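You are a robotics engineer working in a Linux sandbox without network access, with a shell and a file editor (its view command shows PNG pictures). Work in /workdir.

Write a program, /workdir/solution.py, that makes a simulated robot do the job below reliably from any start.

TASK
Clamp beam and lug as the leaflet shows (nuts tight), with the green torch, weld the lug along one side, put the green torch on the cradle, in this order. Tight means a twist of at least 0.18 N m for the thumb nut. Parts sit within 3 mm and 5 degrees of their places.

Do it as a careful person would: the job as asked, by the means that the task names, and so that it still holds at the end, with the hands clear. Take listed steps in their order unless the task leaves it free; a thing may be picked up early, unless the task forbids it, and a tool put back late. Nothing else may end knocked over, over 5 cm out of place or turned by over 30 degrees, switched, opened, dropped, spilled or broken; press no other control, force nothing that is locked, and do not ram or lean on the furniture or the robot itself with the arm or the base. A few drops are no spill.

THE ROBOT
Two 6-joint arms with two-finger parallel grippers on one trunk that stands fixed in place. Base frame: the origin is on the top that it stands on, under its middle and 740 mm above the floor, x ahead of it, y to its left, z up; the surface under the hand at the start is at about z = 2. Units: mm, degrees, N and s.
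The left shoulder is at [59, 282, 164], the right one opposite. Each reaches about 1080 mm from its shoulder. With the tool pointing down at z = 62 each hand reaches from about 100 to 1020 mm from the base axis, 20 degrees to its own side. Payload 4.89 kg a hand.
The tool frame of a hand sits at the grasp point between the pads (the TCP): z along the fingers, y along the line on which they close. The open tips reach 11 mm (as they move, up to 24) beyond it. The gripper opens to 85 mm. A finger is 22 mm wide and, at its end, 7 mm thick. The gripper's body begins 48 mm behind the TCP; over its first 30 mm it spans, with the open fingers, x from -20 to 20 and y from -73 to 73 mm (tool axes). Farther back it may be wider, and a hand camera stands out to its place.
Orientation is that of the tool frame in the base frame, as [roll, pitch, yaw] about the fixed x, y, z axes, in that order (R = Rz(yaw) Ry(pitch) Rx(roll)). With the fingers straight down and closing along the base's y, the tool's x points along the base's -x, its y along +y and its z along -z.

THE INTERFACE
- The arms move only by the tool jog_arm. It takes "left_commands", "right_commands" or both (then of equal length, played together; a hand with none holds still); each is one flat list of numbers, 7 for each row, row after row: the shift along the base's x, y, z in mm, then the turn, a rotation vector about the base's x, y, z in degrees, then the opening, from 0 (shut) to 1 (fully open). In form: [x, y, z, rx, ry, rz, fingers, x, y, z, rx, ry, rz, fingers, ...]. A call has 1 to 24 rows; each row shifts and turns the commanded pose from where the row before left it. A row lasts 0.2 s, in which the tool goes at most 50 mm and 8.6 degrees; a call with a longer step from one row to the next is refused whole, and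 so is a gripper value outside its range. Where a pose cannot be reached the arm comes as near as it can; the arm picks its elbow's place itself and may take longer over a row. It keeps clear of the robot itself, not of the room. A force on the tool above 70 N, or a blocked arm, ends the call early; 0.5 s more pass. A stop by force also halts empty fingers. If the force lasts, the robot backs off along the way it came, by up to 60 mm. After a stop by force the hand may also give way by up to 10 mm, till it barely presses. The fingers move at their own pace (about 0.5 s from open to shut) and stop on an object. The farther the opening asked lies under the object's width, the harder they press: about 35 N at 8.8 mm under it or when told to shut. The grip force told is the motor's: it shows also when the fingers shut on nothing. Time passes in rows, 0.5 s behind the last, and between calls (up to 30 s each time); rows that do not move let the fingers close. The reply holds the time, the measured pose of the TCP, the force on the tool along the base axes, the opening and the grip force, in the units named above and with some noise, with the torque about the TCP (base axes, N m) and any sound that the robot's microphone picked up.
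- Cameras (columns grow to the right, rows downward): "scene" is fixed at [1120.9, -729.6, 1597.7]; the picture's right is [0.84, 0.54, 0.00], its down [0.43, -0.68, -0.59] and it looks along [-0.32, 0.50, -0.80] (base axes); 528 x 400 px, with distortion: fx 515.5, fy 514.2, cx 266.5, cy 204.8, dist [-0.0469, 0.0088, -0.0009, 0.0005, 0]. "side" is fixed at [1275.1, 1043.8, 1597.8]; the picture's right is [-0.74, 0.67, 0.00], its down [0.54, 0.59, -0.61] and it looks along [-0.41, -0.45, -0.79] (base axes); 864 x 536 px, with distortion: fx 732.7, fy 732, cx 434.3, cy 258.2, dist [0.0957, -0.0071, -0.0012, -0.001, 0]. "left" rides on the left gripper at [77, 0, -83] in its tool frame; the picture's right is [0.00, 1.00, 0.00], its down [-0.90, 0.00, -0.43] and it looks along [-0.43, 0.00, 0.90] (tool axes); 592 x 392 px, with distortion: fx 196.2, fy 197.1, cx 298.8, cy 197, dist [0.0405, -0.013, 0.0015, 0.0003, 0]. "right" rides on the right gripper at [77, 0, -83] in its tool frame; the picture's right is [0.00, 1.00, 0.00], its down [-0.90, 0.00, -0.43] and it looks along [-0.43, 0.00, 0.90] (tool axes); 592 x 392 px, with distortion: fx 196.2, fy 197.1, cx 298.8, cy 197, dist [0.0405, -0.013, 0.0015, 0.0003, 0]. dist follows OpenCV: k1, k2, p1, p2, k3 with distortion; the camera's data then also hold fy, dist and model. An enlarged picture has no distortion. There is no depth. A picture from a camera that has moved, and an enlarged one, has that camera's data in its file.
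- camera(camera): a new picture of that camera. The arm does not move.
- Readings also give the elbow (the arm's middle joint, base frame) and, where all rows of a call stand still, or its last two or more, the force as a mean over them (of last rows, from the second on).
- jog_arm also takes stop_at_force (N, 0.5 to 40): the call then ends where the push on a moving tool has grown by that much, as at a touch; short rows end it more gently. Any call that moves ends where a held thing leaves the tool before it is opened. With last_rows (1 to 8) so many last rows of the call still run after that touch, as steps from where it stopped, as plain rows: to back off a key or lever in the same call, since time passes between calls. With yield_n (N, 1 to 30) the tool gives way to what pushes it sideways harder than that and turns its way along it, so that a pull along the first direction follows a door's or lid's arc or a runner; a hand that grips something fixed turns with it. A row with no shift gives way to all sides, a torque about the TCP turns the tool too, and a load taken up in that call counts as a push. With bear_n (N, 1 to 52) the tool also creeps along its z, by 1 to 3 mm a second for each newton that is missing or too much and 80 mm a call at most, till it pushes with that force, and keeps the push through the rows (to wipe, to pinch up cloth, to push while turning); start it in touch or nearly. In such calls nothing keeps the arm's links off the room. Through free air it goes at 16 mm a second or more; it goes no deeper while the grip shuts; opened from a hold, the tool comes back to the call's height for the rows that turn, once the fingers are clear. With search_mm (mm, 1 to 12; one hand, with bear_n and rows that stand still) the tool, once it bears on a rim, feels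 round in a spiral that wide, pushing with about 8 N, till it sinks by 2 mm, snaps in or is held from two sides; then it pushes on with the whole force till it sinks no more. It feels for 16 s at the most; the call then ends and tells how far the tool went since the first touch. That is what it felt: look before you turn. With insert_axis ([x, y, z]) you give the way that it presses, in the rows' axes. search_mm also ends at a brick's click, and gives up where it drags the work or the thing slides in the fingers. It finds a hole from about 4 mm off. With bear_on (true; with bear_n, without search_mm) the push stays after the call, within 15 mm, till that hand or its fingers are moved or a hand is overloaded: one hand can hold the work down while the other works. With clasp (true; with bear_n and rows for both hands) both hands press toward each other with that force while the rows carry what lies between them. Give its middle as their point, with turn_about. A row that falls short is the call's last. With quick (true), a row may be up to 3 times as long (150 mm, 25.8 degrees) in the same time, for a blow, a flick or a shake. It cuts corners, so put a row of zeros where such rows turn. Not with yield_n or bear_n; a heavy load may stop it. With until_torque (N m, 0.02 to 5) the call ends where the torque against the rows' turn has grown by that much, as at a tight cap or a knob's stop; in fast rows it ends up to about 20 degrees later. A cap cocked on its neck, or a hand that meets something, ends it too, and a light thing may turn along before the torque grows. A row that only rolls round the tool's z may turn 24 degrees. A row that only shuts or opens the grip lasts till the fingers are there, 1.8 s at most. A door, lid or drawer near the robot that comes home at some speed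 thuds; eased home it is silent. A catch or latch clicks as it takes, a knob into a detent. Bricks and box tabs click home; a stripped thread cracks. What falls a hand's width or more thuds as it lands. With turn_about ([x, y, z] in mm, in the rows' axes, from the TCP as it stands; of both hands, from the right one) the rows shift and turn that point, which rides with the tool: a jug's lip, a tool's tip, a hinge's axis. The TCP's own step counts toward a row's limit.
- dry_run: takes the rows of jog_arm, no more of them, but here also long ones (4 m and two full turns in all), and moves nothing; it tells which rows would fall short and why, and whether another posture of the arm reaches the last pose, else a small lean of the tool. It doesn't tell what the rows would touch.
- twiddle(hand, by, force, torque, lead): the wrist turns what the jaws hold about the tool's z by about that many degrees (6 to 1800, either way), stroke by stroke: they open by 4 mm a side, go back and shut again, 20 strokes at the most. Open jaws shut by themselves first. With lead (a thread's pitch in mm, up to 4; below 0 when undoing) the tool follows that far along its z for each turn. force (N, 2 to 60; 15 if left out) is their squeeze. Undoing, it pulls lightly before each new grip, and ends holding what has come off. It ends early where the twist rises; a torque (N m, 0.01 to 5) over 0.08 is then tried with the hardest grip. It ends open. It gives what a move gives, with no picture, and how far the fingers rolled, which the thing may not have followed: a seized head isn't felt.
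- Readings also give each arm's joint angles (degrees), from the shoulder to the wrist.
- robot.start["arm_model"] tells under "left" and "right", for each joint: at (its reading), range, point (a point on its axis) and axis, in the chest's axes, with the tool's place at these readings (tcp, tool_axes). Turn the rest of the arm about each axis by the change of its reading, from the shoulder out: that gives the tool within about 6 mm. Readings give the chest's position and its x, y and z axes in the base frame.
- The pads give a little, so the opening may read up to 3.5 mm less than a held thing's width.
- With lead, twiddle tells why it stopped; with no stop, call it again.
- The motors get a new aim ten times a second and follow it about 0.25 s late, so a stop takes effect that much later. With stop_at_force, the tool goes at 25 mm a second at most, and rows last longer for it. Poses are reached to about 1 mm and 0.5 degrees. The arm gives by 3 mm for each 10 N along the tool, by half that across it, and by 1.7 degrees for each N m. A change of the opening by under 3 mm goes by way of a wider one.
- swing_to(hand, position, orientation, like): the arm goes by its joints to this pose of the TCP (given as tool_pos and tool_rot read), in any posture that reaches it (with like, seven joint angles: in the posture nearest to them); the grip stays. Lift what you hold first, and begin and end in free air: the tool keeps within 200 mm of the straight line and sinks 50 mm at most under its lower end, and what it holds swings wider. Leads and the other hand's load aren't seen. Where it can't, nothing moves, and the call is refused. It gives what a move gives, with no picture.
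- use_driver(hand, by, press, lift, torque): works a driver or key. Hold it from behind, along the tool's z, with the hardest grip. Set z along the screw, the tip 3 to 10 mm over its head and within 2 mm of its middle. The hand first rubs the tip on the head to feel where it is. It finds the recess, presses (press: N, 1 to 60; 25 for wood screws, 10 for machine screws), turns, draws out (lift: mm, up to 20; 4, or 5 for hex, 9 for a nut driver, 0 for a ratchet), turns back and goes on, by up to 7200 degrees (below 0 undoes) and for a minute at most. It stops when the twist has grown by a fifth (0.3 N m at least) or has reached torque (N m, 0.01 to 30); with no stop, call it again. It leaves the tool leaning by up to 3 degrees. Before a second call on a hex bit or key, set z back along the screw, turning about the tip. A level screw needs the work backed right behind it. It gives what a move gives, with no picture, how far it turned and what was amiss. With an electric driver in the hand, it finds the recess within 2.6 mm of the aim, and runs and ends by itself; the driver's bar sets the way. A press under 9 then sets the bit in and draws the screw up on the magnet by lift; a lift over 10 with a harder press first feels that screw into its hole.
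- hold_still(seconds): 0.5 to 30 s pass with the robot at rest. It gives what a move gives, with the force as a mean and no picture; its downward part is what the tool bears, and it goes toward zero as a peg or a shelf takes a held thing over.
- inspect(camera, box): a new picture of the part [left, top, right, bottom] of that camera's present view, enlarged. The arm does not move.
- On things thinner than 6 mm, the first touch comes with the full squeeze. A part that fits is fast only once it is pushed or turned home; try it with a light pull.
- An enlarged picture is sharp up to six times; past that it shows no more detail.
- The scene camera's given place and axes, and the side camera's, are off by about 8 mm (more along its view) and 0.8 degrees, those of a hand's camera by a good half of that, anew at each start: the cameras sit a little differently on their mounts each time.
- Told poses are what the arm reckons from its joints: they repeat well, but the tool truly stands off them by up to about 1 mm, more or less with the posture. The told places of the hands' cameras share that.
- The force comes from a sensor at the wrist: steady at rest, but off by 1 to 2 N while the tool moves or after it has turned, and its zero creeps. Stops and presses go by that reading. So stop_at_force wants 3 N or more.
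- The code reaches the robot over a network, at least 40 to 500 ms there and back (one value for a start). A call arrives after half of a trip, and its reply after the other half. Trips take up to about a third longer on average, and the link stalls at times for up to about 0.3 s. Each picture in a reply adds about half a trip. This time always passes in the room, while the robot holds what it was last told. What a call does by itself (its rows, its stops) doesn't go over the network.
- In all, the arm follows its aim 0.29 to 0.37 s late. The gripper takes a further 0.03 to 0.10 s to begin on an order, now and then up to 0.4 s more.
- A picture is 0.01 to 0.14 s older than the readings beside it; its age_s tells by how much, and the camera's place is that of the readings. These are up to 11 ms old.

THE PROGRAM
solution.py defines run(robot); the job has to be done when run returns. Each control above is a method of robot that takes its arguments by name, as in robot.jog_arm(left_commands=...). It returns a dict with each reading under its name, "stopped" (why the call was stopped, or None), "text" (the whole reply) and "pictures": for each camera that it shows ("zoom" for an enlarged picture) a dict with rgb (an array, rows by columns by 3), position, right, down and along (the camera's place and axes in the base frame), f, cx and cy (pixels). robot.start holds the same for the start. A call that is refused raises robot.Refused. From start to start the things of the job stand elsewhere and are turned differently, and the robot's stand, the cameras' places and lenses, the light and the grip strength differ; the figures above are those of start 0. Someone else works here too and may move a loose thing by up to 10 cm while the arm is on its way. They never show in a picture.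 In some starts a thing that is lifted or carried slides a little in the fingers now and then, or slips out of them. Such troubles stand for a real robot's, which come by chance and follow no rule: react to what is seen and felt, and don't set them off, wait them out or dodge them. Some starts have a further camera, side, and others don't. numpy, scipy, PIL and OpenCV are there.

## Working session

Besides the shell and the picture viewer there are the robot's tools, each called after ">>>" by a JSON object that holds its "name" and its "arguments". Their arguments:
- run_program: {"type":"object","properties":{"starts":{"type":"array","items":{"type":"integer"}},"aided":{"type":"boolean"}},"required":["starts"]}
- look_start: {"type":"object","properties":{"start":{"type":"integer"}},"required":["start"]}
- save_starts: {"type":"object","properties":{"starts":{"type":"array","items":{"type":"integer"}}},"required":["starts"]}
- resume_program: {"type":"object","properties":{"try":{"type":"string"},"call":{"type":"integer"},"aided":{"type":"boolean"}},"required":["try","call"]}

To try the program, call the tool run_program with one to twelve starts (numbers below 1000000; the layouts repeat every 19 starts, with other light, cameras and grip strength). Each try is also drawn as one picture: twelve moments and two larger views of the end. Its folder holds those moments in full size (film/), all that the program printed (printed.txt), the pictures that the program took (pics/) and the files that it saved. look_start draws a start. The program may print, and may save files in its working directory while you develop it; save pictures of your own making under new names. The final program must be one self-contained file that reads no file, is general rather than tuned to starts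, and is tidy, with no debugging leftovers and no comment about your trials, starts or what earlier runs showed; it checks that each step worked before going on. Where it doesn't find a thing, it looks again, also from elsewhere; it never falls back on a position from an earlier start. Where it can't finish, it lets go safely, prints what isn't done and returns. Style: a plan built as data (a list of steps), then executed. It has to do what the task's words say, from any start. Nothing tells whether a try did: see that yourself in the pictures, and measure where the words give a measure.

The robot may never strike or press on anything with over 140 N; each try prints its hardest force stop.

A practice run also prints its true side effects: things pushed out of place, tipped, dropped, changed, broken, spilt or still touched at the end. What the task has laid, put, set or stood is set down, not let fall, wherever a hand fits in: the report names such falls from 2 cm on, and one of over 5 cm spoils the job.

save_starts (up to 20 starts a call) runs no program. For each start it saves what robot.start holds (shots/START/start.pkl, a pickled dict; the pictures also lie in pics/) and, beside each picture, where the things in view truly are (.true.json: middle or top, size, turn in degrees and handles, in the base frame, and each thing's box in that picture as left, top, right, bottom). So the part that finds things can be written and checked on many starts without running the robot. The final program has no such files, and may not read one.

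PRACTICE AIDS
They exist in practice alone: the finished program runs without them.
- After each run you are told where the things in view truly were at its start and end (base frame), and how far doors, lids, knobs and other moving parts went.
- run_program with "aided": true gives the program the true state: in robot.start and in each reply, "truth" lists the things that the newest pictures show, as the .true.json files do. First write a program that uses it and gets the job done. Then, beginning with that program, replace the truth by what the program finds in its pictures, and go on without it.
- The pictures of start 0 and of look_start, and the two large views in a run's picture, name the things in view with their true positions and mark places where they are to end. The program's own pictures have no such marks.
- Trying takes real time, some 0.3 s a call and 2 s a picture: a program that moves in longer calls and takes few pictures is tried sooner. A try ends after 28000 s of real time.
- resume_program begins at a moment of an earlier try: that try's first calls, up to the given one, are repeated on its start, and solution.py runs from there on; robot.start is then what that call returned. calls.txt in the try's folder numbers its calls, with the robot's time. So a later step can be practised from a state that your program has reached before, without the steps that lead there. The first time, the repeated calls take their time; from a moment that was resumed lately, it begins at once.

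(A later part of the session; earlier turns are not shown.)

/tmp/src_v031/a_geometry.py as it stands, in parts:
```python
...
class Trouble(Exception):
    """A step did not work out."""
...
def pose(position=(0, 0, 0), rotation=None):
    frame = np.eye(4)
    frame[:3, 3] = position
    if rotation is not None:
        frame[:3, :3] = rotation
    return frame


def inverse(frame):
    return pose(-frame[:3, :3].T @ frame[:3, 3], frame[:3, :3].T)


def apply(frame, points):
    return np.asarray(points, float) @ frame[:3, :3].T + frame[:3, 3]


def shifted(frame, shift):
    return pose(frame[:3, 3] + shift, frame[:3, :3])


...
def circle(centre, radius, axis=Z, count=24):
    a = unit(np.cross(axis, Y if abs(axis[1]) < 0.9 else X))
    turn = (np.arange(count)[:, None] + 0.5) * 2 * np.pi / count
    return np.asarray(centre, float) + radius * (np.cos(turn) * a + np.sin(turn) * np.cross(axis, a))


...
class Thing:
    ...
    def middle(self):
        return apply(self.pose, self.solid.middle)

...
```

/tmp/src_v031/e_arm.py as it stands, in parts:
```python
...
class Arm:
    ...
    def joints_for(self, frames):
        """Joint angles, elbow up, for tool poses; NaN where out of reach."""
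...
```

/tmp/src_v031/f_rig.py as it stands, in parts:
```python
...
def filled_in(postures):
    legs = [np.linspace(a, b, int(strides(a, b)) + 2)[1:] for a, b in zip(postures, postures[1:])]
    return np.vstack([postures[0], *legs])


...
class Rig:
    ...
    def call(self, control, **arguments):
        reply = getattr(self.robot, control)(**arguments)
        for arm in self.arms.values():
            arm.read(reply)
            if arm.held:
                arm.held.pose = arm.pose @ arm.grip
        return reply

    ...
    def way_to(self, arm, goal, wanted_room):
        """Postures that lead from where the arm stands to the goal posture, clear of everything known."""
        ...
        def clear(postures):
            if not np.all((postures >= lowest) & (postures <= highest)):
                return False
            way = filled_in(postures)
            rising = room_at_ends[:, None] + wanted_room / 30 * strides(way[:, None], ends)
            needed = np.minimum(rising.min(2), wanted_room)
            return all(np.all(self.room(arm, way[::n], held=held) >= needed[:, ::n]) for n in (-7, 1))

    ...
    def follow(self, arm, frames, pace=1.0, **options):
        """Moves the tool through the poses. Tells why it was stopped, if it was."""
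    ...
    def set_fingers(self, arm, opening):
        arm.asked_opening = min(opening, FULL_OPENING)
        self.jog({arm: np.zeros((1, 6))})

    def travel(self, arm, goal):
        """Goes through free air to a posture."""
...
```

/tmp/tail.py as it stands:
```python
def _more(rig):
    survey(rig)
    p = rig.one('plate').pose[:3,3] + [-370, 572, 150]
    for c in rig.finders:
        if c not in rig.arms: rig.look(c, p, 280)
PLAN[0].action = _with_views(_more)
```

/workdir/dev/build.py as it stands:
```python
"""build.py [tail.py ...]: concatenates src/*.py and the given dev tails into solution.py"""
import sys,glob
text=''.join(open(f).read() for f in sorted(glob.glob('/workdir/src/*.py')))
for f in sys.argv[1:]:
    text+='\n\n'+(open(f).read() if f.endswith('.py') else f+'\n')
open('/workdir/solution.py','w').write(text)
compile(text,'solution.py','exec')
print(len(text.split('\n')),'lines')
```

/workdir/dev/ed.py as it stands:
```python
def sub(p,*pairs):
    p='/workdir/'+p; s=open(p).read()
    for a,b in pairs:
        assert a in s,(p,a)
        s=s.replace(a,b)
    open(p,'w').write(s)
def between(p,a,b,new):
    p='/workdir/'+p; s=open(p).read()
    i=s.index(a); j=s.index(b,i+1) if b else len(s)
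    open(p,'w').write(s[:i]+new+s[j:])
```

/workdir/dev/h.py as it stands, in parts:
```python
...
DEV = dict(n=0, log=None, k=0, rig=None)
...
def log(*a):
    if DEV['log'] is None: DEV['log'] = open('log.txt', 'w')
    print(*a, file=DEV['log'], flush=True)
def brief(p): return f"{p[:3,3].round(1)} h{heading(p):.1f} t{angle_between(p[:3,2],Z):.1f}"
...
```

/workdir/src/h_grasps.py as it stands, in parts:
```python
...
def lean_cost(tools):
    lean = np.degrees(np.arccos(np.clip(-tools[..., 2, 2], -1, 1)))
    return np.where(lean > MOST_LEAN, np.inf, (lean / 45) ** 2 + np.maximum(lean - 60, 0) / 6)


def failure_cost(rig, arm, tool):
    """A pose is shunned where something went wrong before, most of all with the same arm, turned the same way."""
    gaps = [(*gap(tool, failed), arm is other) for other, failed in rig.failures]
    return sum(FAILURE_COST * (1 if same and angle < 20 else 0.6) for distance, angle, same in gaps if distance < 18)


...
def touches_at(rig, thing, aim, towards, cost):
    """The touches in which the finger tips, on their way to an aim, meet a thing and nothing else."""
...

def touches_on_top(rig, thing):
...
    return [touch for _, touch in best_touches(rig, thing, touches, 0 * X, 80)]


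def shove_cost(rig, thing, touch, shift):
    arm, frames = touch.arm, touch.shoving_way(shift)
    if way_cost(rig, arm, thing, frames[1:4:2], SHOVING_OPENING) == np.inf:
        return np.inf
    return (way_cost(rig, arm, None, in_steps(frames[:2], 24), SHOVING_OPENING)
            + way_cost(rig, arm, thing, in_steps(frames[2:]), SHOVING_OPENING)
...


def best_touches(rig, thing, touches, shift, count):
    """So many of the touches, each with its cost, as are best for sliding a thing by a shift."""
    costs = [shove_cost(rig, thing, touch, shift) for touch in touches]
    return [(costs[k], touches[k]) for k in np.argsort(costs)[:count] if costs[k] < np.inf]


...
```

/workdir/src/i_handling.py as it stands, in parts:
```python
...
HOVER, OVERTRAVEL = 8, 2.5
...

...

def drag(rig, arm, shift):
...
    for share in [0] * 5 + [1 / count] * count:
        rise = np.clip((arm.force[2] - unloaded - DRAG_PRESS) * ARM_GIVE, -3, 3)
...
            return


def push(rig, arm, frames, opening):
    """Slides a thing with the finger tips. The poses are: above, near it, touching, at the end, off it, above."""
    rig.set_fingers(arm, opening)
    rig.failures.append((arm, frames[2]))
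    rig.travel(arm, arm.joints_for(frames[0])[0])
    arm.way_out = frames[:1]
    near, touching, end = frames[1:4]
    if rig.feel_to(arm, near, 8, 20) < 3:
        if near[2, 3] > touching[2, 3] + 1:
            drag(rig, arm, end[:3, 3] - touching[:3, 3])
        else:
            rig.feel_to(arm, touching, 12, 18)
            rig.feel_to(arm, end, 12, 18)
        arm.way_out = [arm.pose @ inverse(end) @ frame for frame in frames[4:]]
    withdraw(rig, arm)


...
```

```bash
cd /workdir; tail -n 5 /tmp/a1.txt | cut -c1-250; tail -n 4 /tmp/a2.txt | cut -c1-250; pkill -f audit.py; python - <<'E'
import sys; sys.path.insert(0,'dev')
from ed import *
between('src/i_handling.py','def drag(rig','def push(rig','''def drag(rig, arm, shift):
    """Lets the finger tips down on a thing, and keeps them pressed on it through a shift, or till it drops away."""
    count, unloaded, lowest = int(np.linalg.norm(shift) / 8) + 1, arm.force[2], arm.pose[2, 3] - DRAG_DEPTH
    for share in [0] * 5 + [1 / count] * count:
        rise = np.clip((arm.force[2] - unloaded - DRAG_PRESS) * ARM_GIVE, -3, 3)
        if rig.follow(arm, [shifted(arm.aim, share * shift + rise * Z)], stop_at_force=16) or arm.pose[2, 3] < lowest:
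            return


''')
sub('src/i_handling.py',("DRAG_PRESS, ARM_GIVE = 10, 0.25","DRAG_PRESS, DRAG_DEPTH, ARM_GIVE = 10, 19, 0.25"))
between('src/h_grasps.py','def touches_on_top(','def shove_cost(','''def touches_on_top(rig, thing):
    """The taller the thing, and the farther off its middle, the less surely does it go along with such a touch."""
    height = np.ptp(apply(thing.pose, thing.solid.corners)[:, 2])
    touches = [touch for offset in (0 * X, *circle(0 * Z, 0.4 * thing.solid.radius, Z, 6))
               for touch in touches_at(rig, thing, thing.middle + offset, -Z, height / 10 + 2 * offset.any())]
    return [touch for _, touch in best_touches(rig, thing, touches, 0 * X, 80)]


''')
sub('src/h_grasps.py',("+ touch.cost + lean_cost(touch.pose) + failure_cost(rig, arm, touch.pose))","+ touch.cost + lean_cost(touch.pose) + failure_cost(rig, arm, touch.pose) + np.linalg.norm(shift) / 100)"))
E
cat > dev/x6.py <<'E'
LUG_DROPS=[0.15,0.45,0.7,0.03,0.3]
_lower2=_lower
def lower(rig, arm, place):
    thing = arm.held
    if place.is_seat and thing.name=='lug' and LUG_DROPS and time.time()-DEV['t0']<2000:
        way = filled_in(rig.way_to(arm, arm.joints_for(shifted(place.pose, (place.lead_in + HOVER + 25) * Z) @ inverse(arm.grip))[0], 22))
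        rig.travel(arm, way[int(LUG_DROPS.pop(0) * len(way))+1])
        log(f' DROP {thing.name} from {brief(thing.pose)} call {DEV["n"]} {time.time()-DEV["t0"]:.0f}s')
        rig.unsettled[thing] = thing.middle[None]; arm.held = None; rig.failures.clear()
        rig.set_fingers(arm, arm.opening + 6); rig.call('hold_still', seconds=1); rig.follow(arm, [shifted(arm.pose, 25 * Z)], 0.2); rig.set_fingers(arm, 6)
        raise Trouble(f'TEST DROP {thing.name}')
    return _lower2(rig, arm, place)
ATTEMPTS=20
E
python dev/build.py dev/h.py dev/x6.py "RESUME=('032_start156',8); LAST=9"
```

```text
OK   1167 026_start120 s8 lug [-62. 237.  19.] dn[ 0.1 -1.  -0.3] 62s n1 | DRAG c0 left [140.   0.   0.] lean 5
OK   1175 026_start122 s8 lug [-123.  214.   19.] dn[-0.2 -0.9 -0.3] 50s n1 | DRAG c0 left [-10. -10.  -0.] lean 5
OK   1007 026_start114 s8 lug [-36.  98.  75.] dn[-1.  -0.3  0.1] 80s n1 | DRAG c0 left [ -54. -129.   -0.] lean 20
OK   1319 026_start120 s8 lug [-36.  88.  83.] dn[ 0.   0.2 -1. ] 90s n1 | DRAG c0 right [-34.  83.   0.] lean 48
OK   1004 026_start124 s5 strap [-129. -129.   17.] dn[-0.5 -0.   0.9] 121s n1 | DRAG c0 left [-34.  83.  -0.] lean 5
OK   1031 020_start90 s8 lug [27. 38. 80.] dn[-0.8  0.   0.7] 51s n1 | DRAG c0 left [ 64. -64.  -0.] lean 35
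OK   1367 020_start93 s8 lug [-35.  66.  74.] dn[ 1.  -0.2  0. ] 89s n1 | DRAG c0 left [ 0. 90.  0.] lean 20
OK   1072 026_start125 s1 shoe [  33. -262.   29.] dn[ 0.8 -0.   0.6] 126s n1 | DRAG c0 right [ 0. 24.  0.] lean 5
OK   1279 026_start115 s8 lug [26. 54. 93.] dn[-0.8 -0.  -0.6] 42s n1 | DRAG c0 left [50. -0. -0.] lean 48
2340 lines
```

>>> {"name": "resume_program", "arguments": {"try": "031_start156", "call": 406}}

```text
start 156: the program ran to its end; ended at 2185 s after 737 calls; force stops 0; side effects: none; picture: runs/035_start156/film.png
truly, at the start (base frame, mm): beam shoe middle [659.0, -260.0, 61.0], turned 174.0 degrees; forked strap middle [374.0, -47.0, 24.0], turned -72.0 degrees; beam shoe middle [671.0, -70.0, 60.0], turned -74.0 degrees; forked strap middle [396.0, -198.0, 24.0], turned -148.0 degrees; narrow beam middle [686.0, 89.0, 40.0], turned 97.0 degrees; lifting lug middle [390.0, 410.0, 49.0], turned 90.0 degrees; thumb nut middle [693.0, 439.0, 9.0], turned 23.0 degrees; thumb nut middle [648.0, 283.0, 9.0], turned -74.0 degrees; green torch middle [553.0, 482.0, 63.0], turned 115.0 degrees; cradle top [553.0, 482.0, 69.0], turned 115.0 degrees; weld card middle [191.0, 230.0, 84.0], turned 90.0 degrees; green torch trigger middle [551.0, 502.0, 85.0], slid to -0.0 (shut 0.0, open 5.0); leaflet middle [184.0, -143.0, 133.0], turned 91.0 degrees; bench welder switch middle [296.0, 682.0, 188.0], turned to 90.0 degrees (shut 0.0, open 90.0)
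truly, at the end (base frame, mm): beam shoe middle [490.0, 256.0, 89.0], turned 89.0 degrees; forked strap middle [490.0, 230.0, 151.0], turned 89.0 degrees; beam shoe middle [490.0, 44.0, 89.0], turned -91.0 degrees; forked strap middle [490.0, 71.0, 151.0], turned -90.0 degrees; narrow beam middle [489.0, 150.0, 92.0], turned 90.0 degrees; lifting lug middle [490.0, 150.0, 173.0], turned 90.0 degrees; thumb nut middle [490.0, 30.0, 149.0], turned 35.0 degrees; thumb nut middle [490.0, 270.0, 149.0], turned -55.0 degrees; green torch middle [553.0, 483.0, 63.0], turned 115.0 degrees; cradle top [553.0, 482.0, 69.0], turned 115.0 degrees; weld card middle [223.0, 235.0, 84.0], turned 79.0 degrees; green torch trigger middle [552.0, 502.0, 85.0], slid to -0.0 (shut 0.0, open 5.0); leaflet middle [184.0, -143.0, 133.0], turned 91.0 degrees
truly, parts that move: green torch trigger slides from 0 (shut) to 5 (open) mm: -0 at the start, -0 to -0 on the way, -0 at the end; bench welder switch turns from 0 (shut) to 90 (open) degrees: 90 at the start, 90 to 90 on the way, 90 at the end
set the lug into the forks: TEST DROP lug
set the lug into the forks: TEST DROP lug
set the lug into the forks: TEST DROP lug
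set the lug into the forks: TEST DROP lug
set the lug into the forks: the lug slipped out of the fingers
set the lug into the forks: TEST DROP lug
```

```bash
cd /workdir; cp /tmp/solution_v031.py solution.py; grep "PLAN\|DROP\|!!\|find\|END" runs/035_start156/log.txt | cut -c1-170
```

```text
 find card True 6 views [220.5 234.9   0. ] h-10.7 t0.0 0.74/1007 1s
 find lug True 10 views [429.7 345.7  16.4] h-4.6 t89.0 0.85/1027 7s
 PLAN lug SHOVE [433. 387.  17.]
 PLAN DRAG left c3.3654991543568338 by [ 17. -17.  -0.] at [435. 387.  51.] lean 5 72s
 find lug True 10 views [434.3 343.3   7.8] h-5.1 t89.3 0.87/911 0s
 PLAN lug SHOVE [438. 384.   8.]
 PLAN DRAG left c1.6139604788487856 by [140.   0.  -0.] at [450. 381.  37.] lean 35 39s
 find lug True 10 views [571.7 343.9   3.1] h-3.6 t89.7 0.86/1211 5s
 PLAN lug [574. 385.   3.] left w64 STOP to [630.8 -49.5   3. ] h-44.9 t90.0 cost 20.8 (2.7 2.8) lean 0 0 3s
 find lug True 10 views [630.7 -49.5   3.2] h-45.0 t90.1 0.88/1634 0s
 PLAN lug [660. -21.   3.] left w64 STOP to [389.6 408.9   8. ] h90.0 t0.0 cost 10.3 (3.5 1.5) lean 45 45 0s
 find lug True 10 views [389.3 409.8   7.6] h90.8 t0.3 0.73/1183 0s
 PLAN lug [389. 410.  49.] left w6  to [489.6 149.4 132. ] h-89.9 t0.0 cost 0.4 (0.1 0.3) lean 0 0 0s
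 DROP lug from [404.7 371.1  55. ] h41.0 t0.4 call 587 418s
!! set the lug into the forks: TEST DROP lug
 find lug True 10 views [405.  372.3   7.7] h41.0 t0.8 0.75/1155 24s
 PLAN lug [405. 372.  49.] left w6  to [489.6 149.4 132. ] h-89.9 t0.0 cost 0.3 (0.0 0.3) lean 1 0 0s
 DROP lug from [408.6 310.8  73.3] h-67.2 t0.6 call 621 539s
!! set the lug into the forks: TEST DROP lug
 find lug True 10 views [425.7 331.8  45.4] h137.1 t90.0 0.92/1254 16s
 PLAN lug [398. 302.  45.] left w64 STOP to [630.8 -49.5   3. ] h-44.9 t90.0 cost 20.4 (2.2 2.8) lean 0 0 4s
 find lug True 10 views [631.1 -49.2   3.3] h-45.0 t90.2 0.88/1636 0s
 PLAN lug [660. -20.   3.] left w64 STOP to [389.6 408.9   8. ] h90.0 t0.0 cost 10.3 (3.5 1.5) lean 45 45 1s
 find lug True 10 views [388.6 408.5   7.2] h90.9 t0.2 0.73/1175 0s
 PLAN lug [389. 409.  48.] left w6  to [489.6 149.4 132. ] h-89.9 t0.0 cost 0.5 (0.1 0.3) lean 0 0 0s
 DROP lug from [428.7 211.5 145.2] h-80.6 t0.2 call 747 835s
!! set the lug into the forks: TEST DROP lug
 find lug True 10 views [428.9 211.   42.4] h-81.3 t0.3 0.77/1431 22s
 PLAN lug [429. 211.  83.] left w6  to [489.6 149.4 132. ] h-89.9 t0.0 cost 1.7 (1.3 0.4) lean 15 15 1s
 DROP lug from [431.2 208.5 101.7] h-82.4 t0.3 call 780 906s
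!! set the lug into the forks: TEST DROP lug
 find lug True 10 views [418.7 234.6  61.3] h156.0 t90.2 0.87/1016 24s
 PLAN lug SHOVE [435. 272.  61.]
 PLAN PUSH left c0.0 by [19. 46. -0.] at [412. 220.  76.] lean 5 146s
 find lug True 10 views [427.7 277.   58. ] h-179.1 t104.8 0.86/1042 17s
 PLAN lug [427. 317.  48.] left w64 STOP to [630.8 -49.5   3. ] h-44.9 t90.0 cost 20.5 (2.4 2.8) lean 15 0 4s
 find lug True 10 views [630.7 -49.2   3.3] h-44.8 t90.2 0.87/1630 0s
 PLAN lug [660. -20.   3.] left w64 STOP to [389.6 408.9   8. ] h90.0 t0.0 cost 10.3 (3.5 1.5) lean 45 45 0s
!! set the lug into the forks: the lug slipped out of the fingers
 find lug True 10 views [631.7 -50.8   3.2] h-44.6 t90.1 0.88/1641 4s
 PLAN lug [661. -22.   3.] left w64 STOP to [389.6 408.9   8. ] h90.0 t0.0 cost 10.3 (3.5 1.5) lean 45 45 0s
 find lug True 10 views [388.1 409.3   7.6] h91.0 t0.3 0.73/1187 0s
 PLAN lug [388. 409.  49.] left w6  to [489.6 149.4 132. ] h90.1 t0.0 cost 0.6 (0.3 0.3) lean 0 0 0s
 DROP lug from [406.9 334.8  64.1] h170.4 t0.4 call 947 1364s
!! set the lug into the forks: TEST DROP lug
 find lug True 10 views [392.6 329.5  11.1] h-163.1 t74.9 0.83/1068 16s
 PLAN lug [378. 366.  22.] right w64 STOP to [319.5 190.2   3. ] h-179.9 t90.0 cost 20.0 (1.0 2.7) lean 21 0 3s
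 find lug True 10 views [319.6 190.4   3.2] h-179.6 t90.0 0.88/1879 0s
 PLAN lug [320. 149.   3.] left w64 STOP to [630.8 -49.5   3. ] h-44.9 t90.0 cost 20.9 (2.8 2.8) lean 0 0 6s
 find lug True 10 views [630.2 -49.    3.2] h-45.2 t90.1 0.87/1626 0s
 PLAN lug [659. -20.   3.] left w64 STOP to [389.6 408.9   8. ] h90.0 t0.0 cost 10.4 (3.5 1.5) lean 45 45 0s
 find lug True 10 views [388.1 409.3   7.6] h90.6 t0.3 0.73/1186 0s
 PLAN lug [388. 409.  49.] left w6  to [489.6 149.4 132. ] h-89.9 t0.0 cost 0.6 (0.2 0.3) lean 0 0 0s
END call 1143 1679s
```

```bash
cd /workdir && cat runs/0{2[0-7],31}_*/printed.txt | sed 's/^[^:]*: //' | sed 's/[0-9.]\+/N/g' | cut -c1-70 | sort | uniq -c | sort -rn | head -30; python dev/build.py && awk 'length>120{print FILENAME": "FNR}' solution.py; grep -n "open(\|pickle\|DROPS\|LAST\b" solution.py; rm -rf /tmp/src_v036; cp -r src /tmp/src_v036; cp solution.py /tmp/solution_v036.py
```

```text
     11 the nut slipped out of the fingers
      8 the bead does not run from end to end
      7 the strap slipped out of the fingers
      5 the shoe slipped out of the fingers
      4 N N spin [N N N] nozzle [-N  N -N]
      3 the shoe is not where it was
      3 the lug slipped out of the fingers
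      3 the fingers missed the nut
      2 the nut does not go down into its place
      2 the fingers missed the shoe
      2 no hand can get at the strap as it lies
      2 no hand can get at the lug as it lies
      1 weld the lug along one side; put the torch on its cradle
      1 the strap is not where it was
      1 the nut is not where it was
      1 the lug sits N mm and N degrees off its place
      1 the left arm did not arrive (stopped in row N (left hand): the force o
      1 the fingers met something on their way to the shoe
      1 the beam slipped out of the fingers
      1 the beam is not where it was
      1 the beam cannot be made out in the fingers
      1 set the lug into the forks; weld the lug along one side; put the torch
      1 put the second strap on its stud; screw the first nut tight; screw the
      1 N N spin [N N N] nozzle [N N N]
      1 N N spin [N N N] nozzle [-N   N -N]
      1 N N spin [N N N] nozzle [ N  N -N]
      1 N N spin [N N N] nozzle [ N   N -N]
      1 N N spin [N  N N] nozzle [ N  N  -N]
      1 N N spin [N  N   N] nozzle [-N  N -N  ]
      1 N N spin [-N  N  N] nozzle [-N -N -N ]
2154 lines
```

>>> {"name": "run_program", "arguments": {"starts": [158,159,160,161,162,163,164,165,166,167,168,169]}}

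```text
start 158: the program ran to its end; ended at 892 s after 506 calls; force stops 0; side effects: none; picture: runs/036_start158/film.png
truly, at the start (base frame, mm): beam shoe middle [687.0, -134.0, 59.0], turned 136.0 degrees; forked strap middle [544.0, -111.0, 47.0], turned -168.0 degrees; beam shoe middle [680.0, 28.0, 59.0], turned -150.0 degrees; forked strap middle [403.0, 1.0, 24.0], turned 84.0 degrees; narrow beam middle [641.0, 244.0, 40.0], turned 94.0 degrees; lifting lug middle [390.0, 510.0, 49.0], turned 90.0 degrees; thumb nut middle [563.0, 451.0, 9.0], turned 12.0 degrees; thumb nut middle [660.0, 481.0, 9.0], turned -175.0 degrees; green torch middle [553.0, 582.0, 63.0], turned 115.0 degrees; cradle top [553.0, 582.0, 69.0], turned 115.0 degrees; green torch trigger middle [551.0, 602.0, 85.0], slid to -0.0 (shut 0.0, open 5.0); leaflet middle [196.0, -66.0, 133.0], turned 95.0 degrees
truly, at the end (base frame, mm): beam shoe middle [490.0, 144.0, 89.0], turned -91.0 degrees; forked strap middle [490.0, 172.0, 151.0], turned -91.0 degrees; beam shoe middle [490.0, 356.0, 89.0], turned 91.0 degrees; forked strap middle [490.0, 330.0, 151.0], turned 91.0 degrees; narrow beam middle [490.0, 250.0, 92.0], turned 90.0 degrees; lifting lug middle [491.0, 250.0, 173.0], turned -90.0 degrees; thumb nut middle [490.0, 370.0, 149.0], turned -36.0 degrees; thumb nut middle [490.0, 130.0, 149.0], turned -154.0 degrees; green torch middle [553.0, 582.0, 63.0], turned 115.0 degrees; cradle top [553.0, 582.0, 69.0], turned 115.0 degrees; weld card middle [199.0, 335.0, 84.0], turned 90.0 degrees; leaflet middle [196.0, -66.0, 133.0], turned 95.0 degrees
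truly, parts that move: green torch trigger slides from 0 (shut) to 5 (open) mm: -0 at the start, -0 to 5 on the way, -0 at the end; bench welder switch turns from 0 (shut) to 90 (open) degrees: 90 at the start, 90 to 90 on the way, 90 at the end

start 159: the program ran to its end; ended at 1296 s after 640 calls; force stops 0; side effects: none; picture: runs/036_start159/film.png
truly, at the start (base frame, mm): beam shoe middle [397.0, -168.0, 30.0], turned -76.0 degrees; forked strap middle [356.0, 257.0, 24.0], turned -88.0 degrees; beam shoe middle [610.0, -84.0, 61.0], turned 90.0 degrees; forked strap middle [470.0, -94.0, 47.0], turned 90.0 degrees; narrow beam middle [663.0, 68.0, 40.0], turned 86.0 degrees; lifting lug middle [390.0, 460.0, 49.0], turned 90.0 degrees; thumb nut middle [460.0, 479.0, 9.0], turned 17.0 degrees; thumb nut middle [642.0, 347.0, 9.0], turned 116.0 degrees; green torch middle [553.0, 532.0, 63.0], turned 115.0 degrees; cradle top [553.0, 532.0, 69.0], turned 115.0 degrees; leaflet middle [180.0, -118.0, 133.0], turned 92.0 degrees; weld card middle [191.0, 280.0, 84.0], turned 90.0 degrees
truly, at the end (base frame, mm): beam shoe middle [490.0, 306.0, 89.0], turned 89.0 degrees; forked strap middle [490.0, 121.0, 151.0], turned -91.0 degrees; beam shoe middle [490.0, 94.0, 89.0], turned -91.0 degrees; forked strap middle [490.0, 280.0, 151.0], turned 90.0 degrees; narrow beam middle [489.0, 200.0, 92.0], turned 90.0 degrees; lifting lug middle [490.0, 200.0, 173.0], turned -90.0 degrees; thumb nut middle [490.0, 320.0, 149.0], turned -175.0 degrees; thumb nut middle [489.0, 80.0, 149.0], turned 144.0 degrees; green torch middle [553.0, 533.0, 63.0], turned 115.0 degrees; cradle top [553.0, 532.0, 69.0], turned 115.0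 degrees; weld card middle [200.0, 284.0, 84.0], turned 90.0 degrees; leaflet middle [180.0, -118.0, 133.0], turned 92.0 degrees
truly, parts that move: green torch trigger slides from 0 (shut) to 5 (open) mm: -0 at the start, -0 to 5 on the way, -0 at the end; bench welder switch turns from 0 (shut) to 90 (open) degrees: 90 at the start, 90 to 90 on the way, 90 at the end

start 160: the program ran to its end; ended at 1281 s after 774 calls; force stops 0; side effects: none; picture: runs/036_start160/film.png
truly, at the start (base frame, mm): beam shoe middle [683.0, -189.0, 30.0], turned 75.0 degrees; forked strap middle [564.0, -200.0, 23.0], turned -126.0 degrees; beam shoe middle [628.0, 98.0, 30.0], turned -83.0 degrees; forked strap middle [302.0, 342.0, 24.0], turned -23.0 degrees; narrow beam middle [660.0, 259.0, 40.0], turned 103.0 degrees; lifting lug middle [390.0, 510.0, 49.0], turned 90.0 degrees; thumb nut middle [677.0, 416.0, 9.0], turned 48.0 degrees; thumb nut middle [701.0, 526.0, 9.0], turned -162.0 degrees; green torch middle [553.0, 582.0, 63.0], turned 115.0 degrees; cradle top [553.0, 582.0, 69.0], turned 115.0 degrees; leaflet middle [215.0, -102.0, 133.0], turned 91.0 degrees; green torch trigger middle [551.0, 602.0, 85.0], slid to -0.0 (shut 0.0, open 5.0); weld card middle [191.0, 330.0, 84.0], turned 90.0 degrees
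truly, at the end (base frame, mm): beam shoe middle [490.0, 356.0, 89.0], turned 90.0 degrees; forked strap middle [490.0, 171.0, 151.0], turned -90.0 degrees; beam shoe middle [490.0, 144.0, 89.0], turned -90.0 degrees; forked strap middle [490.0, 330.0, 151.0], turned 90.0 degrees; narrow beam middle [490.0, 250.0, 92.0], turned 90.0 degrees; lifting lug middle [490.0, 251.0, 173.0], turned -90.0 degrees; thumb nut middle [490.0, 370.0, 149.0], turned 66.0 degrees; thumb nut middle [490.0, 130.0, 149.0], turned -145.0 degrees; green torch middle [554.0, 581.0, 63.0], turned 115.0 degrees; cradle top [553.0, 582.0, 69.0], turned 115.0 degrees; leaflet middle [215.0, -102.0, 133.0], turned 91.0 degrees; weld card middle [200.0, 333.0, 84.0], turned 90.0 degrees
truly, parts that move: green torch trigger slides from 0 (shut) to 5 (open) mm: -0 at the start, -0 to 5 on the way, -0 at the end; bench welder switch turns from 0 (shut) to 90 (open) degrees: 90 at the start, 90 to 90 on the way, 90 at the end
stand the second shoe in its ringed holes: the fingers missed the shoe

start 161: the program ran to its end; ended at 1346 s after 646 calls; force stops 0; side effects: none; picture: runs/036_start161/film.png
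truly, at the start (base frame, mm): beam shoe middle [591.0, -198.0, 59.0], turned 136.0 degrees; forked strap middle [702.0, -94.0, 24.0], turned 103.0 degrees; beam shoe middle [652.0, 33.0, 59.0], turned -84.0 degrees; forked strap middle [423.0, -90.0, 32.0], turned 179.0 degrees; narrow beam middle [668.0, 291.0, 40.0], turned 70.0 degrees; lifting lug middle [390.0, 510.0, 49.0], turned 90.0 degrees; thumb nut middle [508.0, 476.0, 9.0], turned -123.0 degrees; thumb nut middle [584.0, 451.0, 9.0], turned 63.0 degrees; green torch middle [553.0, 582.0, 63.0], turned 115.0 degrees; cradle top [553.0, 582.0, 69.0], turned 115.0 degrees; leaflet middle [198.0, -45.0, 133.0], turned 79.0 degrees; green torch trigger middle [551.0, 602.0, 85.0], slid to -0.0 (shut 0.0, open 5.0)
truly, at the end (base frame, mm): beam shoe middle [490.0, 144.0, 89.0], turned -90.0 degrees; forked strap middle [490.0, 172.0, 151.0], turned -90.0 degrees; beam shoe middle [490.0, 356.0, 89.0], turned 90.0 degrees; forked strap middle [490.0, 329.0, 151.0], turned 90.0 degrees; narrow beam middle [490.0, 251.0, 92.0], turned -90.0 degrees; lifting lug middle [490.0, 250.0, 173.0], turned -90.0 degrees; thumb nut middle [490.0, 370.0, 149.0], turned -120.0 degrees; thumb nut middle [490.0, 130.0, 149.0], turned 16.0 degrees; green torch middle [553.0, 582.0, 63.0], turned 115.0 degrees; cradle top [553.0, 582.0, 69.0], turned 115.0 degrees; weld card middle [200.0, 333.0, 84.0], turned 90.0 degrees; leaflet middle [198.0, -45.0, 133.0], turned 79.0 degrees
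truly, parts that move: green torch trigger slides from 0 (shut) to 5 (open) mm: -0 at the start, -0 to 5 on the way, -0 at the end; bench welder switch turns from 0 (shut) to 90 (open) degrees: 90 at the start, 90 to 90 on the way, 90 at the end
put the second strap on its stud: the strap slipped out of the fingers

start 162: the program ran to its end; ended at 1097 s after 574 calls; force stops 0; side effects: none; picture: runs/036_start162/film.png
truly, at the start (base frame, mm): beam shoe middle [693.0, -154.0, 30.0], turned -91.0 degrees; forked strap middle [351.0, 118.0, 24.0], turned -101.0 degrees; beam shoe middle [610.0, -34.0, 61.0], turned 90.0 degrees; forked strap middle [380.0, -101.0, 24.0], turned -114.0 degrees; narrow beam middle [673.0, 171.0, 40.0], turned 125.0 degrees; lifting lug middle [390.0, 510.0, 49.0], turned 90.0 degrees; thumb nut middle [474.0, 474.0, 9.0], turned 139.0 degrees; thumb nut middle [443.0, 624.0, 9.0], turned -73.0 degrees; green torch middle [553.0, 582.0, 63.0], turned 115.0 degrees; cradle top [553.0, 582.0, 69.0], turned 115.0 degrees; green torch trigger middle [551.0, 602.0, 85.0], slid to -0.0 (shut 0.0, open 5.0); leaflet middle [184.0, -66.0, 133.0], turned 90.0 degrees
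truly, at the end (base frame, mm): beam shoe middle [490.0, 356.0, 89.0], turned 90.0 degrees; forked strap middle [490.0, 171.0, 151.0], turned -90.0 degrees; beam shoe middle [490.0, 144.0, 89.0], turned -90.0 degrees; forked strap middle [490.0, 329.0, 151.0], turned 90.0 degrees; narrow beam middle [490.0, 250.0, 92.0], turned 90.0 degrees; lifting lug middle [490.0, 251.0, 173.0], turned -90.0 degrees; thumb nut middle [490.0, 130.0, 149.0], turned 131.0 degrees; thumb nut middle [490.0, 370.0, 149.0], turned 5.0 degrees; green torch middle [554.0, 582.0, 63.0], turned 115.0 degrees; cradle top [553.0, 582.0, 69.0], turned 115.0 degrees; weld card middle [199.0, 345.0, 84.0], turned 90.0 degrees; leaflet middle [184.0, -66.0, 133.0], turned 90.0 degrees
truly, parts that move: green torch trigger slides from 0 (shut) to 5 (open) mm: -0 at the start, -0 to 5 on the way, -0 at the end; bench welder switch turns from 0 (shut) to 90 (open) degrees: 90 at the start, 90 to 90 on the way, 90 at the end

start 163: the program ran to its end; ended at 1204 s after 672 calls; force stops 0; side effects: none; picture: runs/036_start163/film.png
truly, at the start (base frame, mm): beam shoe middle [574.0, -301.0, 59.0], turned 132.0 degrees; forked strap middle [685.0, -240.0, 24.0], turned 89.0 degrees; beam shoe middle [610.0, -134.0, 61.0], turned 90.0 degrees; forked strap middle [413.0, -165.0, 29.0], turned 89.0 degrees; narrow beam middle [671.0, 19.0, 40.0], turned 96.0 degrees; lifting lug middle [390.0, 410.0, 49.0], turned 90.0 degrees; thumb nut middle [650.0, 172.0, 9.0], turned 24.0 degrees; thumb nut middle [608.0, 376.0, 9.0], turned 38.0 degrees; green torch middle [553.0, 482.0, 63.0], turned 115.0 degrees; cradle top [553.0, 482.0, 69.0], turned 115.0 degrees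; weld card middle [191.0, 230.0, 84.0], turned 90.0 degrees; leaflet middle [273.0, -161.0, 133.0], turned 94.0 degrees
truly, at the end (base frame, mm): beam shoe middle [490.0, 44.0, 89.0], turned -90.0 degrees; forked strap middle [490.0, 229.0, 151.0], turned 90.0 degrees; beam shoe middle [490.0, 256.0, 89.0], turned 90.0 degrees; forked strap middle [490.0, 72.0, 151.0], turned -90.0 degrees; narrow beam middle [489.0, 150.0, 92.0], turned 90.0 degrees; lifting lug middle [490.0, 150.0, 173.0], turned -90.0 degrees; thumb nut middle [490.0, 270.0, 149.0], turned 65.0 degrees; thumb nut middle [490.0, 30.0, 149.0], turned 76.0 degrees; green torch middle [553.0, 482.0, 63.0], turned 115.0 degrees; cradle top [553.0, 482.0, 69.0], turned 115.0 degrees; leaflet middle [271.0, -161.0, 133.0], turned 94.0 degrees; weld card middle [198.0, 237.0, 84.0], turned 88.0 degrees
truly, parts that move: green torch trigger slides from 0 (shut) to 5 (open) mm: -0 at the start, -0 to 5 on the way, -0 at the end; bench welder switch turns from 0 (shut) to 90 (open) degrees: 90 at the start, 90 to 90 on the way, 90 at the end
put the second strap on its stud: the strap slipped out of the fingers

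start 164: the program ran to its end; ended at 1045 s after 596 calls; force stops 0; side effects: none; picture: runs/036_start164/film.png
truly, at the start (base frame, mm): beam shoe middle [600.0, -355.0, 30.0], turned 83.0 degrees; forked strap middle [377.0, -90.0, 24.0], turned -134.0 degrees; beam shoe middle [636.0, -48.0, 30.0], turned 44.0 degrees; forked strap middle [383.0, -202.0, 24.0], turned -76.0 degrees; narrow beam middle [647.0, 173.0, 40.0], turned -80.0 degrees; lifting lug middle [390.0, 410.0, 49.0], turned 90.0 degrees; thumb nut middle [702.0, 350.0, 9.0], turned 10.0 degrees; thumb nut middle [642.0, 352.0, 9.0], turned -123.0 degrees; green torch middle [553.0, 482.0, 63.0], turned 115.0 degrees; cradle top [553.0, 482.0, 69.0], turned 115.0 degrees; weld card middle [191.0, 230.0, 84.0], turned 90.0 degrees; leaflet middle [217.0, -201.0, 133.0], turned 90.0 degrees; bench welder switch middle [296.0, 682.0, 188.0], turned to 90.0 degrees (shut 0.0, open 90.0)
truly, at the end (base frame, mm): beam shoe middle [490.0, 44.0, 89.0], turned -91.0 degrees; forked strap middle [490.0, 230.0, 151.0], turned 90.0 degrees; beam shoe middle [490.0, 256.0, 89.0], turned 89.0 degrees; forked strap middle [490.0, 71.0, 151.0], turned -91.0 degrees; narrow beam middle [490.0, 150.0, 92.0], turned -90.0 degrees; lifting lug middle [490.0, 150.0, 173.0], turned -90.0 degrees; thumb nut middle [490.0, 30.0, 149.0], turned 28.0 degrees; thumb nut middle [490.0, 270.0, 149.0], turned -30.0 degrees; green torch middle [553.0, 482.0, 63.0], turned 115.0 degrees; cradle top [553.0, 482.0, 69.0], turned 115.0 degrees; leaflet middle [217.0, -201.0, 133.0], turned 90.0 degrees; weld card middle [198.0, 236.0, 84.0], turned 88.0 degrees
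truly, parts that move: bench welder switch turns from 0 (shut) to 90 (open) degrees: 90 at the start, 90 to 90 on the way, 90 at the end; green torch trigger slides from 0 (shut) to 5 (open) mm: -0 at the start, -0 to 5 on the way, -0 at the end

start 165: the program ran to its end; ended at 1313 s after 631 calls; force stops 0; side effects: none; picture: runs/036_start165/film.png
truly, at the start (base frame, mm): beam shoe middle [731.0, -278.0, 30.0], turned 146.0 degrees; forked strap middle [686.0, -132.0, 24.0], turned -88.0 degrees; beam shoe middle [703.0, 12.0, 30.0], turned 118.0 degrees; forked strap middle [404.0, -115.0, 24.0], turned 122.0 degrees; narrow beam middle [679.0, 244.0, 40.0], turned -77.0 degrees; lifting lug middle [390.0, 460.0, 49.0], turned 90.0 degrees; thumb nut middle [627.0, 399.0, 9.0], turned -77.0 degrees; thumb nut middle [381.0, 581.0, 9.0], turned -38.0 degrees; green torch middle [553.0, 532.0, 63.0], turned 115.0 degrees; cradle top [553.0, 532.0, 69.0], turned 115.0 degrees; leaflet middle [210.0, -99.0, 133.0], turned 82.0 degrees; green torch trigger middle [551.0, 552.0, 85.0], slid to -0.0 (shut 0.0, open 5.0)
truly, at the end (base frame, mm): beam shoe middle [490.0, 306.0, 89.0], turned 90.0 degrees; forked strap middle [490.0, 121.0, 151.0], turned -90.0 degrees; beam shoe middle [490.0, 94.0, 89.0], turned -90.0 degrees; forked strap middle [490.0, 279.0, 151.0], turned 90.0 degrees; narrow beam middle [490.0, 200.0, 92.0], turned -90.0 degrees; lifting lug middle [490.0, 200.0, 173.0], turned -90.0 degrees; thumb nut middle [490.0, 80.0, 149.0], turned -68.0 degrees; thumb nut middle [490.0, 320.0, 149.0], turned -76.0 degrees; green torch middle [553.0, 532.0, 63.0], turned 115.0 degrees; cradle top [553.0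, 532.0, 69.0], turned 115.0 degrees; leaflet middle [210.0, -99.0, 133.0], turned 82.0 degrees; weld card middle [201.0, 279.0, 84.0], turned 90.0 degrees
truly, parts that move: green torch trigger slides from 0 (shut) to 5 (open) mm: -0 at the start, -0 to 5 on the way, -0 at the end; bench welder switch turns from 0 (shut) to 90 (open) degrees: 90 at the start, 90 to 90 on the way, 90 at the end
stand the first shoe in its ringed holes: the shoe slipped out of the fingers

start 166: the program ran to its end; ended at 971 s after 551 calls; force stops 0; side effects: none; picture: runs/036_start166/film.png
truly, at the start (base frame, mm): beam shoe middle [692.0, -17.0, 59.0], turned 107.0 degrees; forked strap middle [388.0, -17.0, 24.0], turned 113.0 degrees; beam shoe middle [673.0, -78.0, 41.0], turned 153.0 degrees; forked strap middle [528.0, -27.0, 47.0], turned -9.0 degrees; narrow beam middle [657.0, 252.0, 40.0], turned 98.0 degrees; lifting lug middle [390.0, 510.0, 49.0], turned 90.0 degrees; thumb nut middle [657.0, 105.0, 9.0], turned 157.0 degrees; thumb nut middle [617.0, 464.0, 9.0], turned -177.0 degrees; green torch middle [553.0, 582.0, 63.0], turned 115.0 degrees; cradle top [553.0, 582.0, 69.0], turned 115.0 degrees; weld card middle [191.0, 330.0, 84.0], turned 90.0 degrees; leaflet middle [208.0, -101.0, 133.0], turned 88.0 degrees
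truly, at the end (base frame, mm): beam shoe middle [490.0, 144.0, 89.0], turned -91.0 degrees; forked strap middle [490.0, 171.0, 151.0], turned -90.0 degrees; beam shoe middle [490.0, 356.0, 89.0], turned 89.0 degrees; forked strap middle [490.0, 330.0, 151.0], turned 90.0 degrees; narrow beam middle [489.0, 250.0, 92.0], turned 90.0 degrees; lifting lug middle [490.0, 249.0, 173.0], turned -89.0 degrees; thumb nut middle [490.0, 370.0, 149.0], turned -68.0 degrees; thumb nut middle [490.0, 130.0, 149.0], turned 180.0 degrees; green torch middle [553.0, 582.0, 63.0], turned 115.0 degrees; cradle top [553.0, 582.0, 69.0], turned 115.0 degrees; leaflet middle [208.0, -101.0, 133.0], turned 88.0 degrees; weld card middle [199.0, 337.0, 84.0], turned 90.0 degrees
truly, parts that move: green torch trigger slides from 0 (shut) to 5 (open) mm: -0 at the start, -0 to 5 on the way, -0 at the end; bench welder switch turns from 0 (shut) to 90 (open) degrees: 90 at the start, 90 to 90 on the way, 90 at the end
put the first strap on its stud: the strap slipped out of the fingers

start 167: the program ran to its end; ended at 1045 s after 591 calls; force stops 0; side effects: none; picture: runs/036_start167/film.png
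truly, at the start (base frame, mm): beam shoe middle [615.0, -190.0, 59.0], turned 131.0 degrees; forked strap middle [535.0, -44.0, 47.0], turned 90.0 degrees; beam shoe middle [640.0, 121.0, 30.0], turned -73.0 degrees; forked strap middle [387.0, -138.0, 17.0], turned 134.0 degrees; narrow beam middle [673.0, 266.0, 40.0], turned 102.0 degrees; lifting lug middle [390.0, 510.0, 49.0], turned 90.0 degrees; thumb nut middle [690.0, 457.0, 9.0], turned 83.0 degrees; thumb nut middle [584.0, 476.0, 9.0], turned 85.0 degrees; green torch middle [553.0, 582.0, 63.0], turned 115.0 degrees; cradle top [553.0, 582.0, 69.0], turned 115.0 degrees; leaflet middle [191.0, -100.0, 133.0], turned 91.0 degrees; green torch trigger middle [551.0, 602.0, 85.0], slid to -0.0 (shut 0.0, open 5.0)
truly, at the end (base frame, mm): beam shoe middle [490.0, 144.0, 89.0], turned -90.0 degrees; forked strap middle [490.0, 330.0, 151.0], turned 89.0 degrees; beam shoe middle [490.0, 356.0, 89.0], turned 89.0 degrees; forked strap middle [490.0, 171.0, 151.0], turned -90.0 degrees; narrow beam middle [489.0, 250.0, 92.0], turned 90.0 degrees; lifting lug middle [489.0, 250.0, 173.0], turned -90.0 degrees; thumb nut middle [490.0, 130.0, 149.0], turned 88.0 degrees; thumb nut middle [490.0, 370.0, 149.0], turned 85.0 degrees; green torch middle [553.0, 582.0, 63.0], turned 115.0 degrees; cradle top [553.0, 582.0, 69.0], turned 115.0 degrees; weld card middle [201.0, 333.0, 84.0], turned 90.0 degrees; leaflet middle [191.0, -100.0, 133.0], turned 91.0 degrees
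truly, parts that move: green torch trigger slides from 0 (shut) to 5 (open) mm: -0 at the start, -0 to 5 on the way, -0 at the end; bench welder switch turns from 0 (shut) to 90 (open) degrees: 90 at the start, 90 to 90 on the way, 90 at the end

start 168: the program ran to its end; ended at 1273 s after 555 calls; force stops 0; side effects: none; picture: runs/036_start168/film.png
truly, at the start (base frame, mm): beam shoe middle [678.0, -107.0, 59.0], turned 170.0 degrees; forked strap middle [370.0, -31.0, 24.0], turned 42.0 degrees; beam shoe middle [641.0, -176.0, 44.0], turned 66.0 degrees; forked strap middle [353.0, 181.0, 24.0], turned -116.0 degrees; narrow beam middle [684.0, 160.0, 40.0], turned 103.0 degrees; lifting lug middle [390.0, 510.0, 49.0], turned 90.0 degrees; thumb nut middle [653.0, 463.0, 9.0], turned 138.0 degrees; thumb nut middle [638.0, 381.0, 9.0], turned 12.0 degrees; green torch middle [553.0, 582.0, 63.0], turned 115.0 degrees; cradle top [553.0, 582.0, 69.0], turned 115.0 degrees; weld card middle [191.0, 330.0, 84.0], turned 90.0 degrees; leaflet middle [190.0, -93.0, 133.0], turned 90.0 degrees
truly, at the end (base frame, mm): beam shoe middle [490.0, 356.0, 89.0], turned 90.0 degrees; forked strap middle [490.0, 171.0, 151.0], turned -90.0 degrees; beam shoe middle [490.0, 144.0, 89.0], turned -91.0 degrees; forked strap middle [490.0, 329.0, 151.0], turned 90.0 degrees; narrow beam middle [489.0, 250.0, 92.0], turned 90.0 degrees; lifting lug middle [490.0, 251.0, 173.0], turned -90.0 degrees; thumb nut middle [490.0, 130.0, 149.0], turned 124.0 degrees; thumb nut middle [490.0, 370.0, 149.0], turned 128.0 degrees; green torch middle [553.0, 583.0, 63.0], turned 115.0 degrees; cradle top [553.0, 582.0, 69.0], turned 115.0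 degrees; weld card middle [200.0, 336.0, 84.0], turned 90.0 degrees; leaflet middle [190.0, -93.0, 133.0], turned 90.0 degrees
truly, parts that move: green torch trigger slides from 0 (shut) to 5 (open) mm: -0 at the start, -0 to 5 on the way, -0 at the end; bench welder switch turns from 0 (shut) to 90 (open) degrees: 90 at the start, 90 to 90 on the way, 90 at the end
put the first strap on its stud: the strap slipped out of the fingers

start 169: the program ran to its end; ended at 1070 s after 608 calls; force stops 0; side effects: none; picture: runs/036_start169/film.png
truly, at the start (base frame, mm): beam shoe middle [723.0, -21.0, 30.0], turned 178.0 degrees; forked strap middle [693.0, -148.0, 24.0], turned -104.0 degrees; beam shoe middle [610.0, -84.0, 61.0], turned 90.0 degrees; forked strap middle [389.0, -153.0, 24.0], turned 69.0 degrees; narrow beam middle [684.0, 197.0, 40.0], turned 110.0 degrees; lifting lug middle [390.0, 460.0, 49.0], turned 90.0 degrees; thumb nut middle [659.0, 354.0, 9.0], turned 34.0 degrees; thumb nut middle [462.0, 500.0, 9.0], turned 179.0 degrees; green torch middle [553.0, 532.0, 63.0], turned 115.0 degrees; cradle top [553.0, 532.0, 69.0], turned 115.0 degrees; green torch trigger middle [551.0, 552.0, 85.0], slid to -0.0 (shut 0.0, open 5.0); leaflet middle [189.0, -130.0, 133.0], turned 96.0 degrees
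truly, at the end (base frame, mm): beam shoe middle [490.0, 306.0, 89.0], turned 90.0 degrees; forked strap middle [490.0, 121.0, 151.0], turned -90.0 degrees; beam shoe middle [490.0, 94.0, 89.0], turned -91.0 degrees; forked strap middle [490.0, 279.0, 151.0], turned 90.0 degrees; narrow beam middle [490.0, 200.0, 92.0], turned 90.0 degrees; lifting lug middle [390.0, 460.0, 49.0], turned 90.0 degrees; thumb nut middle [490.0, 80.0, 149.0], turned 64.0 degrees; thumb nut middle [459.0, 505.0, 12.0], turned 175.0 degrees; green torch middle [553.0, 532.0, 63.0], turned 115.0 degrees; cradle top [553.0, 532.0, 69.0], turned 115.0 degrees; leaflet middle [189.0, -130.0, 133.0], turned 96.0 degrees; weld card middle [201.0, 274.0, 84.0], turned 90.0 degrees
truly, parts that move: green torch trigger slides from 0 (shut) to 5 (open) mm: -0 at the start, -0 to -0 on the way, -0 at the end; bench welder switch turns from 0 (shut) to 90 (open) degrees: 90 at the start, 90 to 90 on the way, 90 at the end
stand the first shoe in its ringed holes: the shoe slipped out of the fingers
screw the second nut tight: the left arm did not arrive (stopped in row 14 (left hand): the arm was blocked (upper arm on something outside); the commanded pose is now the measured one)
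screw the second nut tight: the left arm did not arrive (stopped in row 14 (left hand): the arm was blocked (upper arm on something outside); the commanded pose is now the measured one)
screw the second nut tight: the left arm did not arrive (stopped in row 14 (left hand): the arm was blocked (upper arm on something outside); the commanded pose is now the measured one)
screw the second nut tight: the left arm did not arrive (stopped in row 14 (left hand): the arm was blocked (upper arm on something outside); the commanded pose is now the measured one)
screw the second nut tight: the left arm did not arrive (stopped in row 14 (left hand): the arm was blocked (upper arm on something outside); the commanded pose is now the measured one)
screw the second nut tight: the left arm did not arrive (stopped in row 14 (left hand): the arm was blocked (upper arm on something outside); the commanded pose is now the measured one)
screw the second nut tight: the left arm did not arrive (stopped in row 14 (left hand): the arm was blocked (upper arm on something outside); the commanded pose is now the measured one)
screw the second nut tight: the left arm did not arrive (stopped in row 14 (left hand): the arm was blocked (upper arm on something outside); the commanded pose is now the measured one)
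Not done: screw the second nut tight; set the lug into the forks; weld the lug along one side; put the torch on its cradle
```

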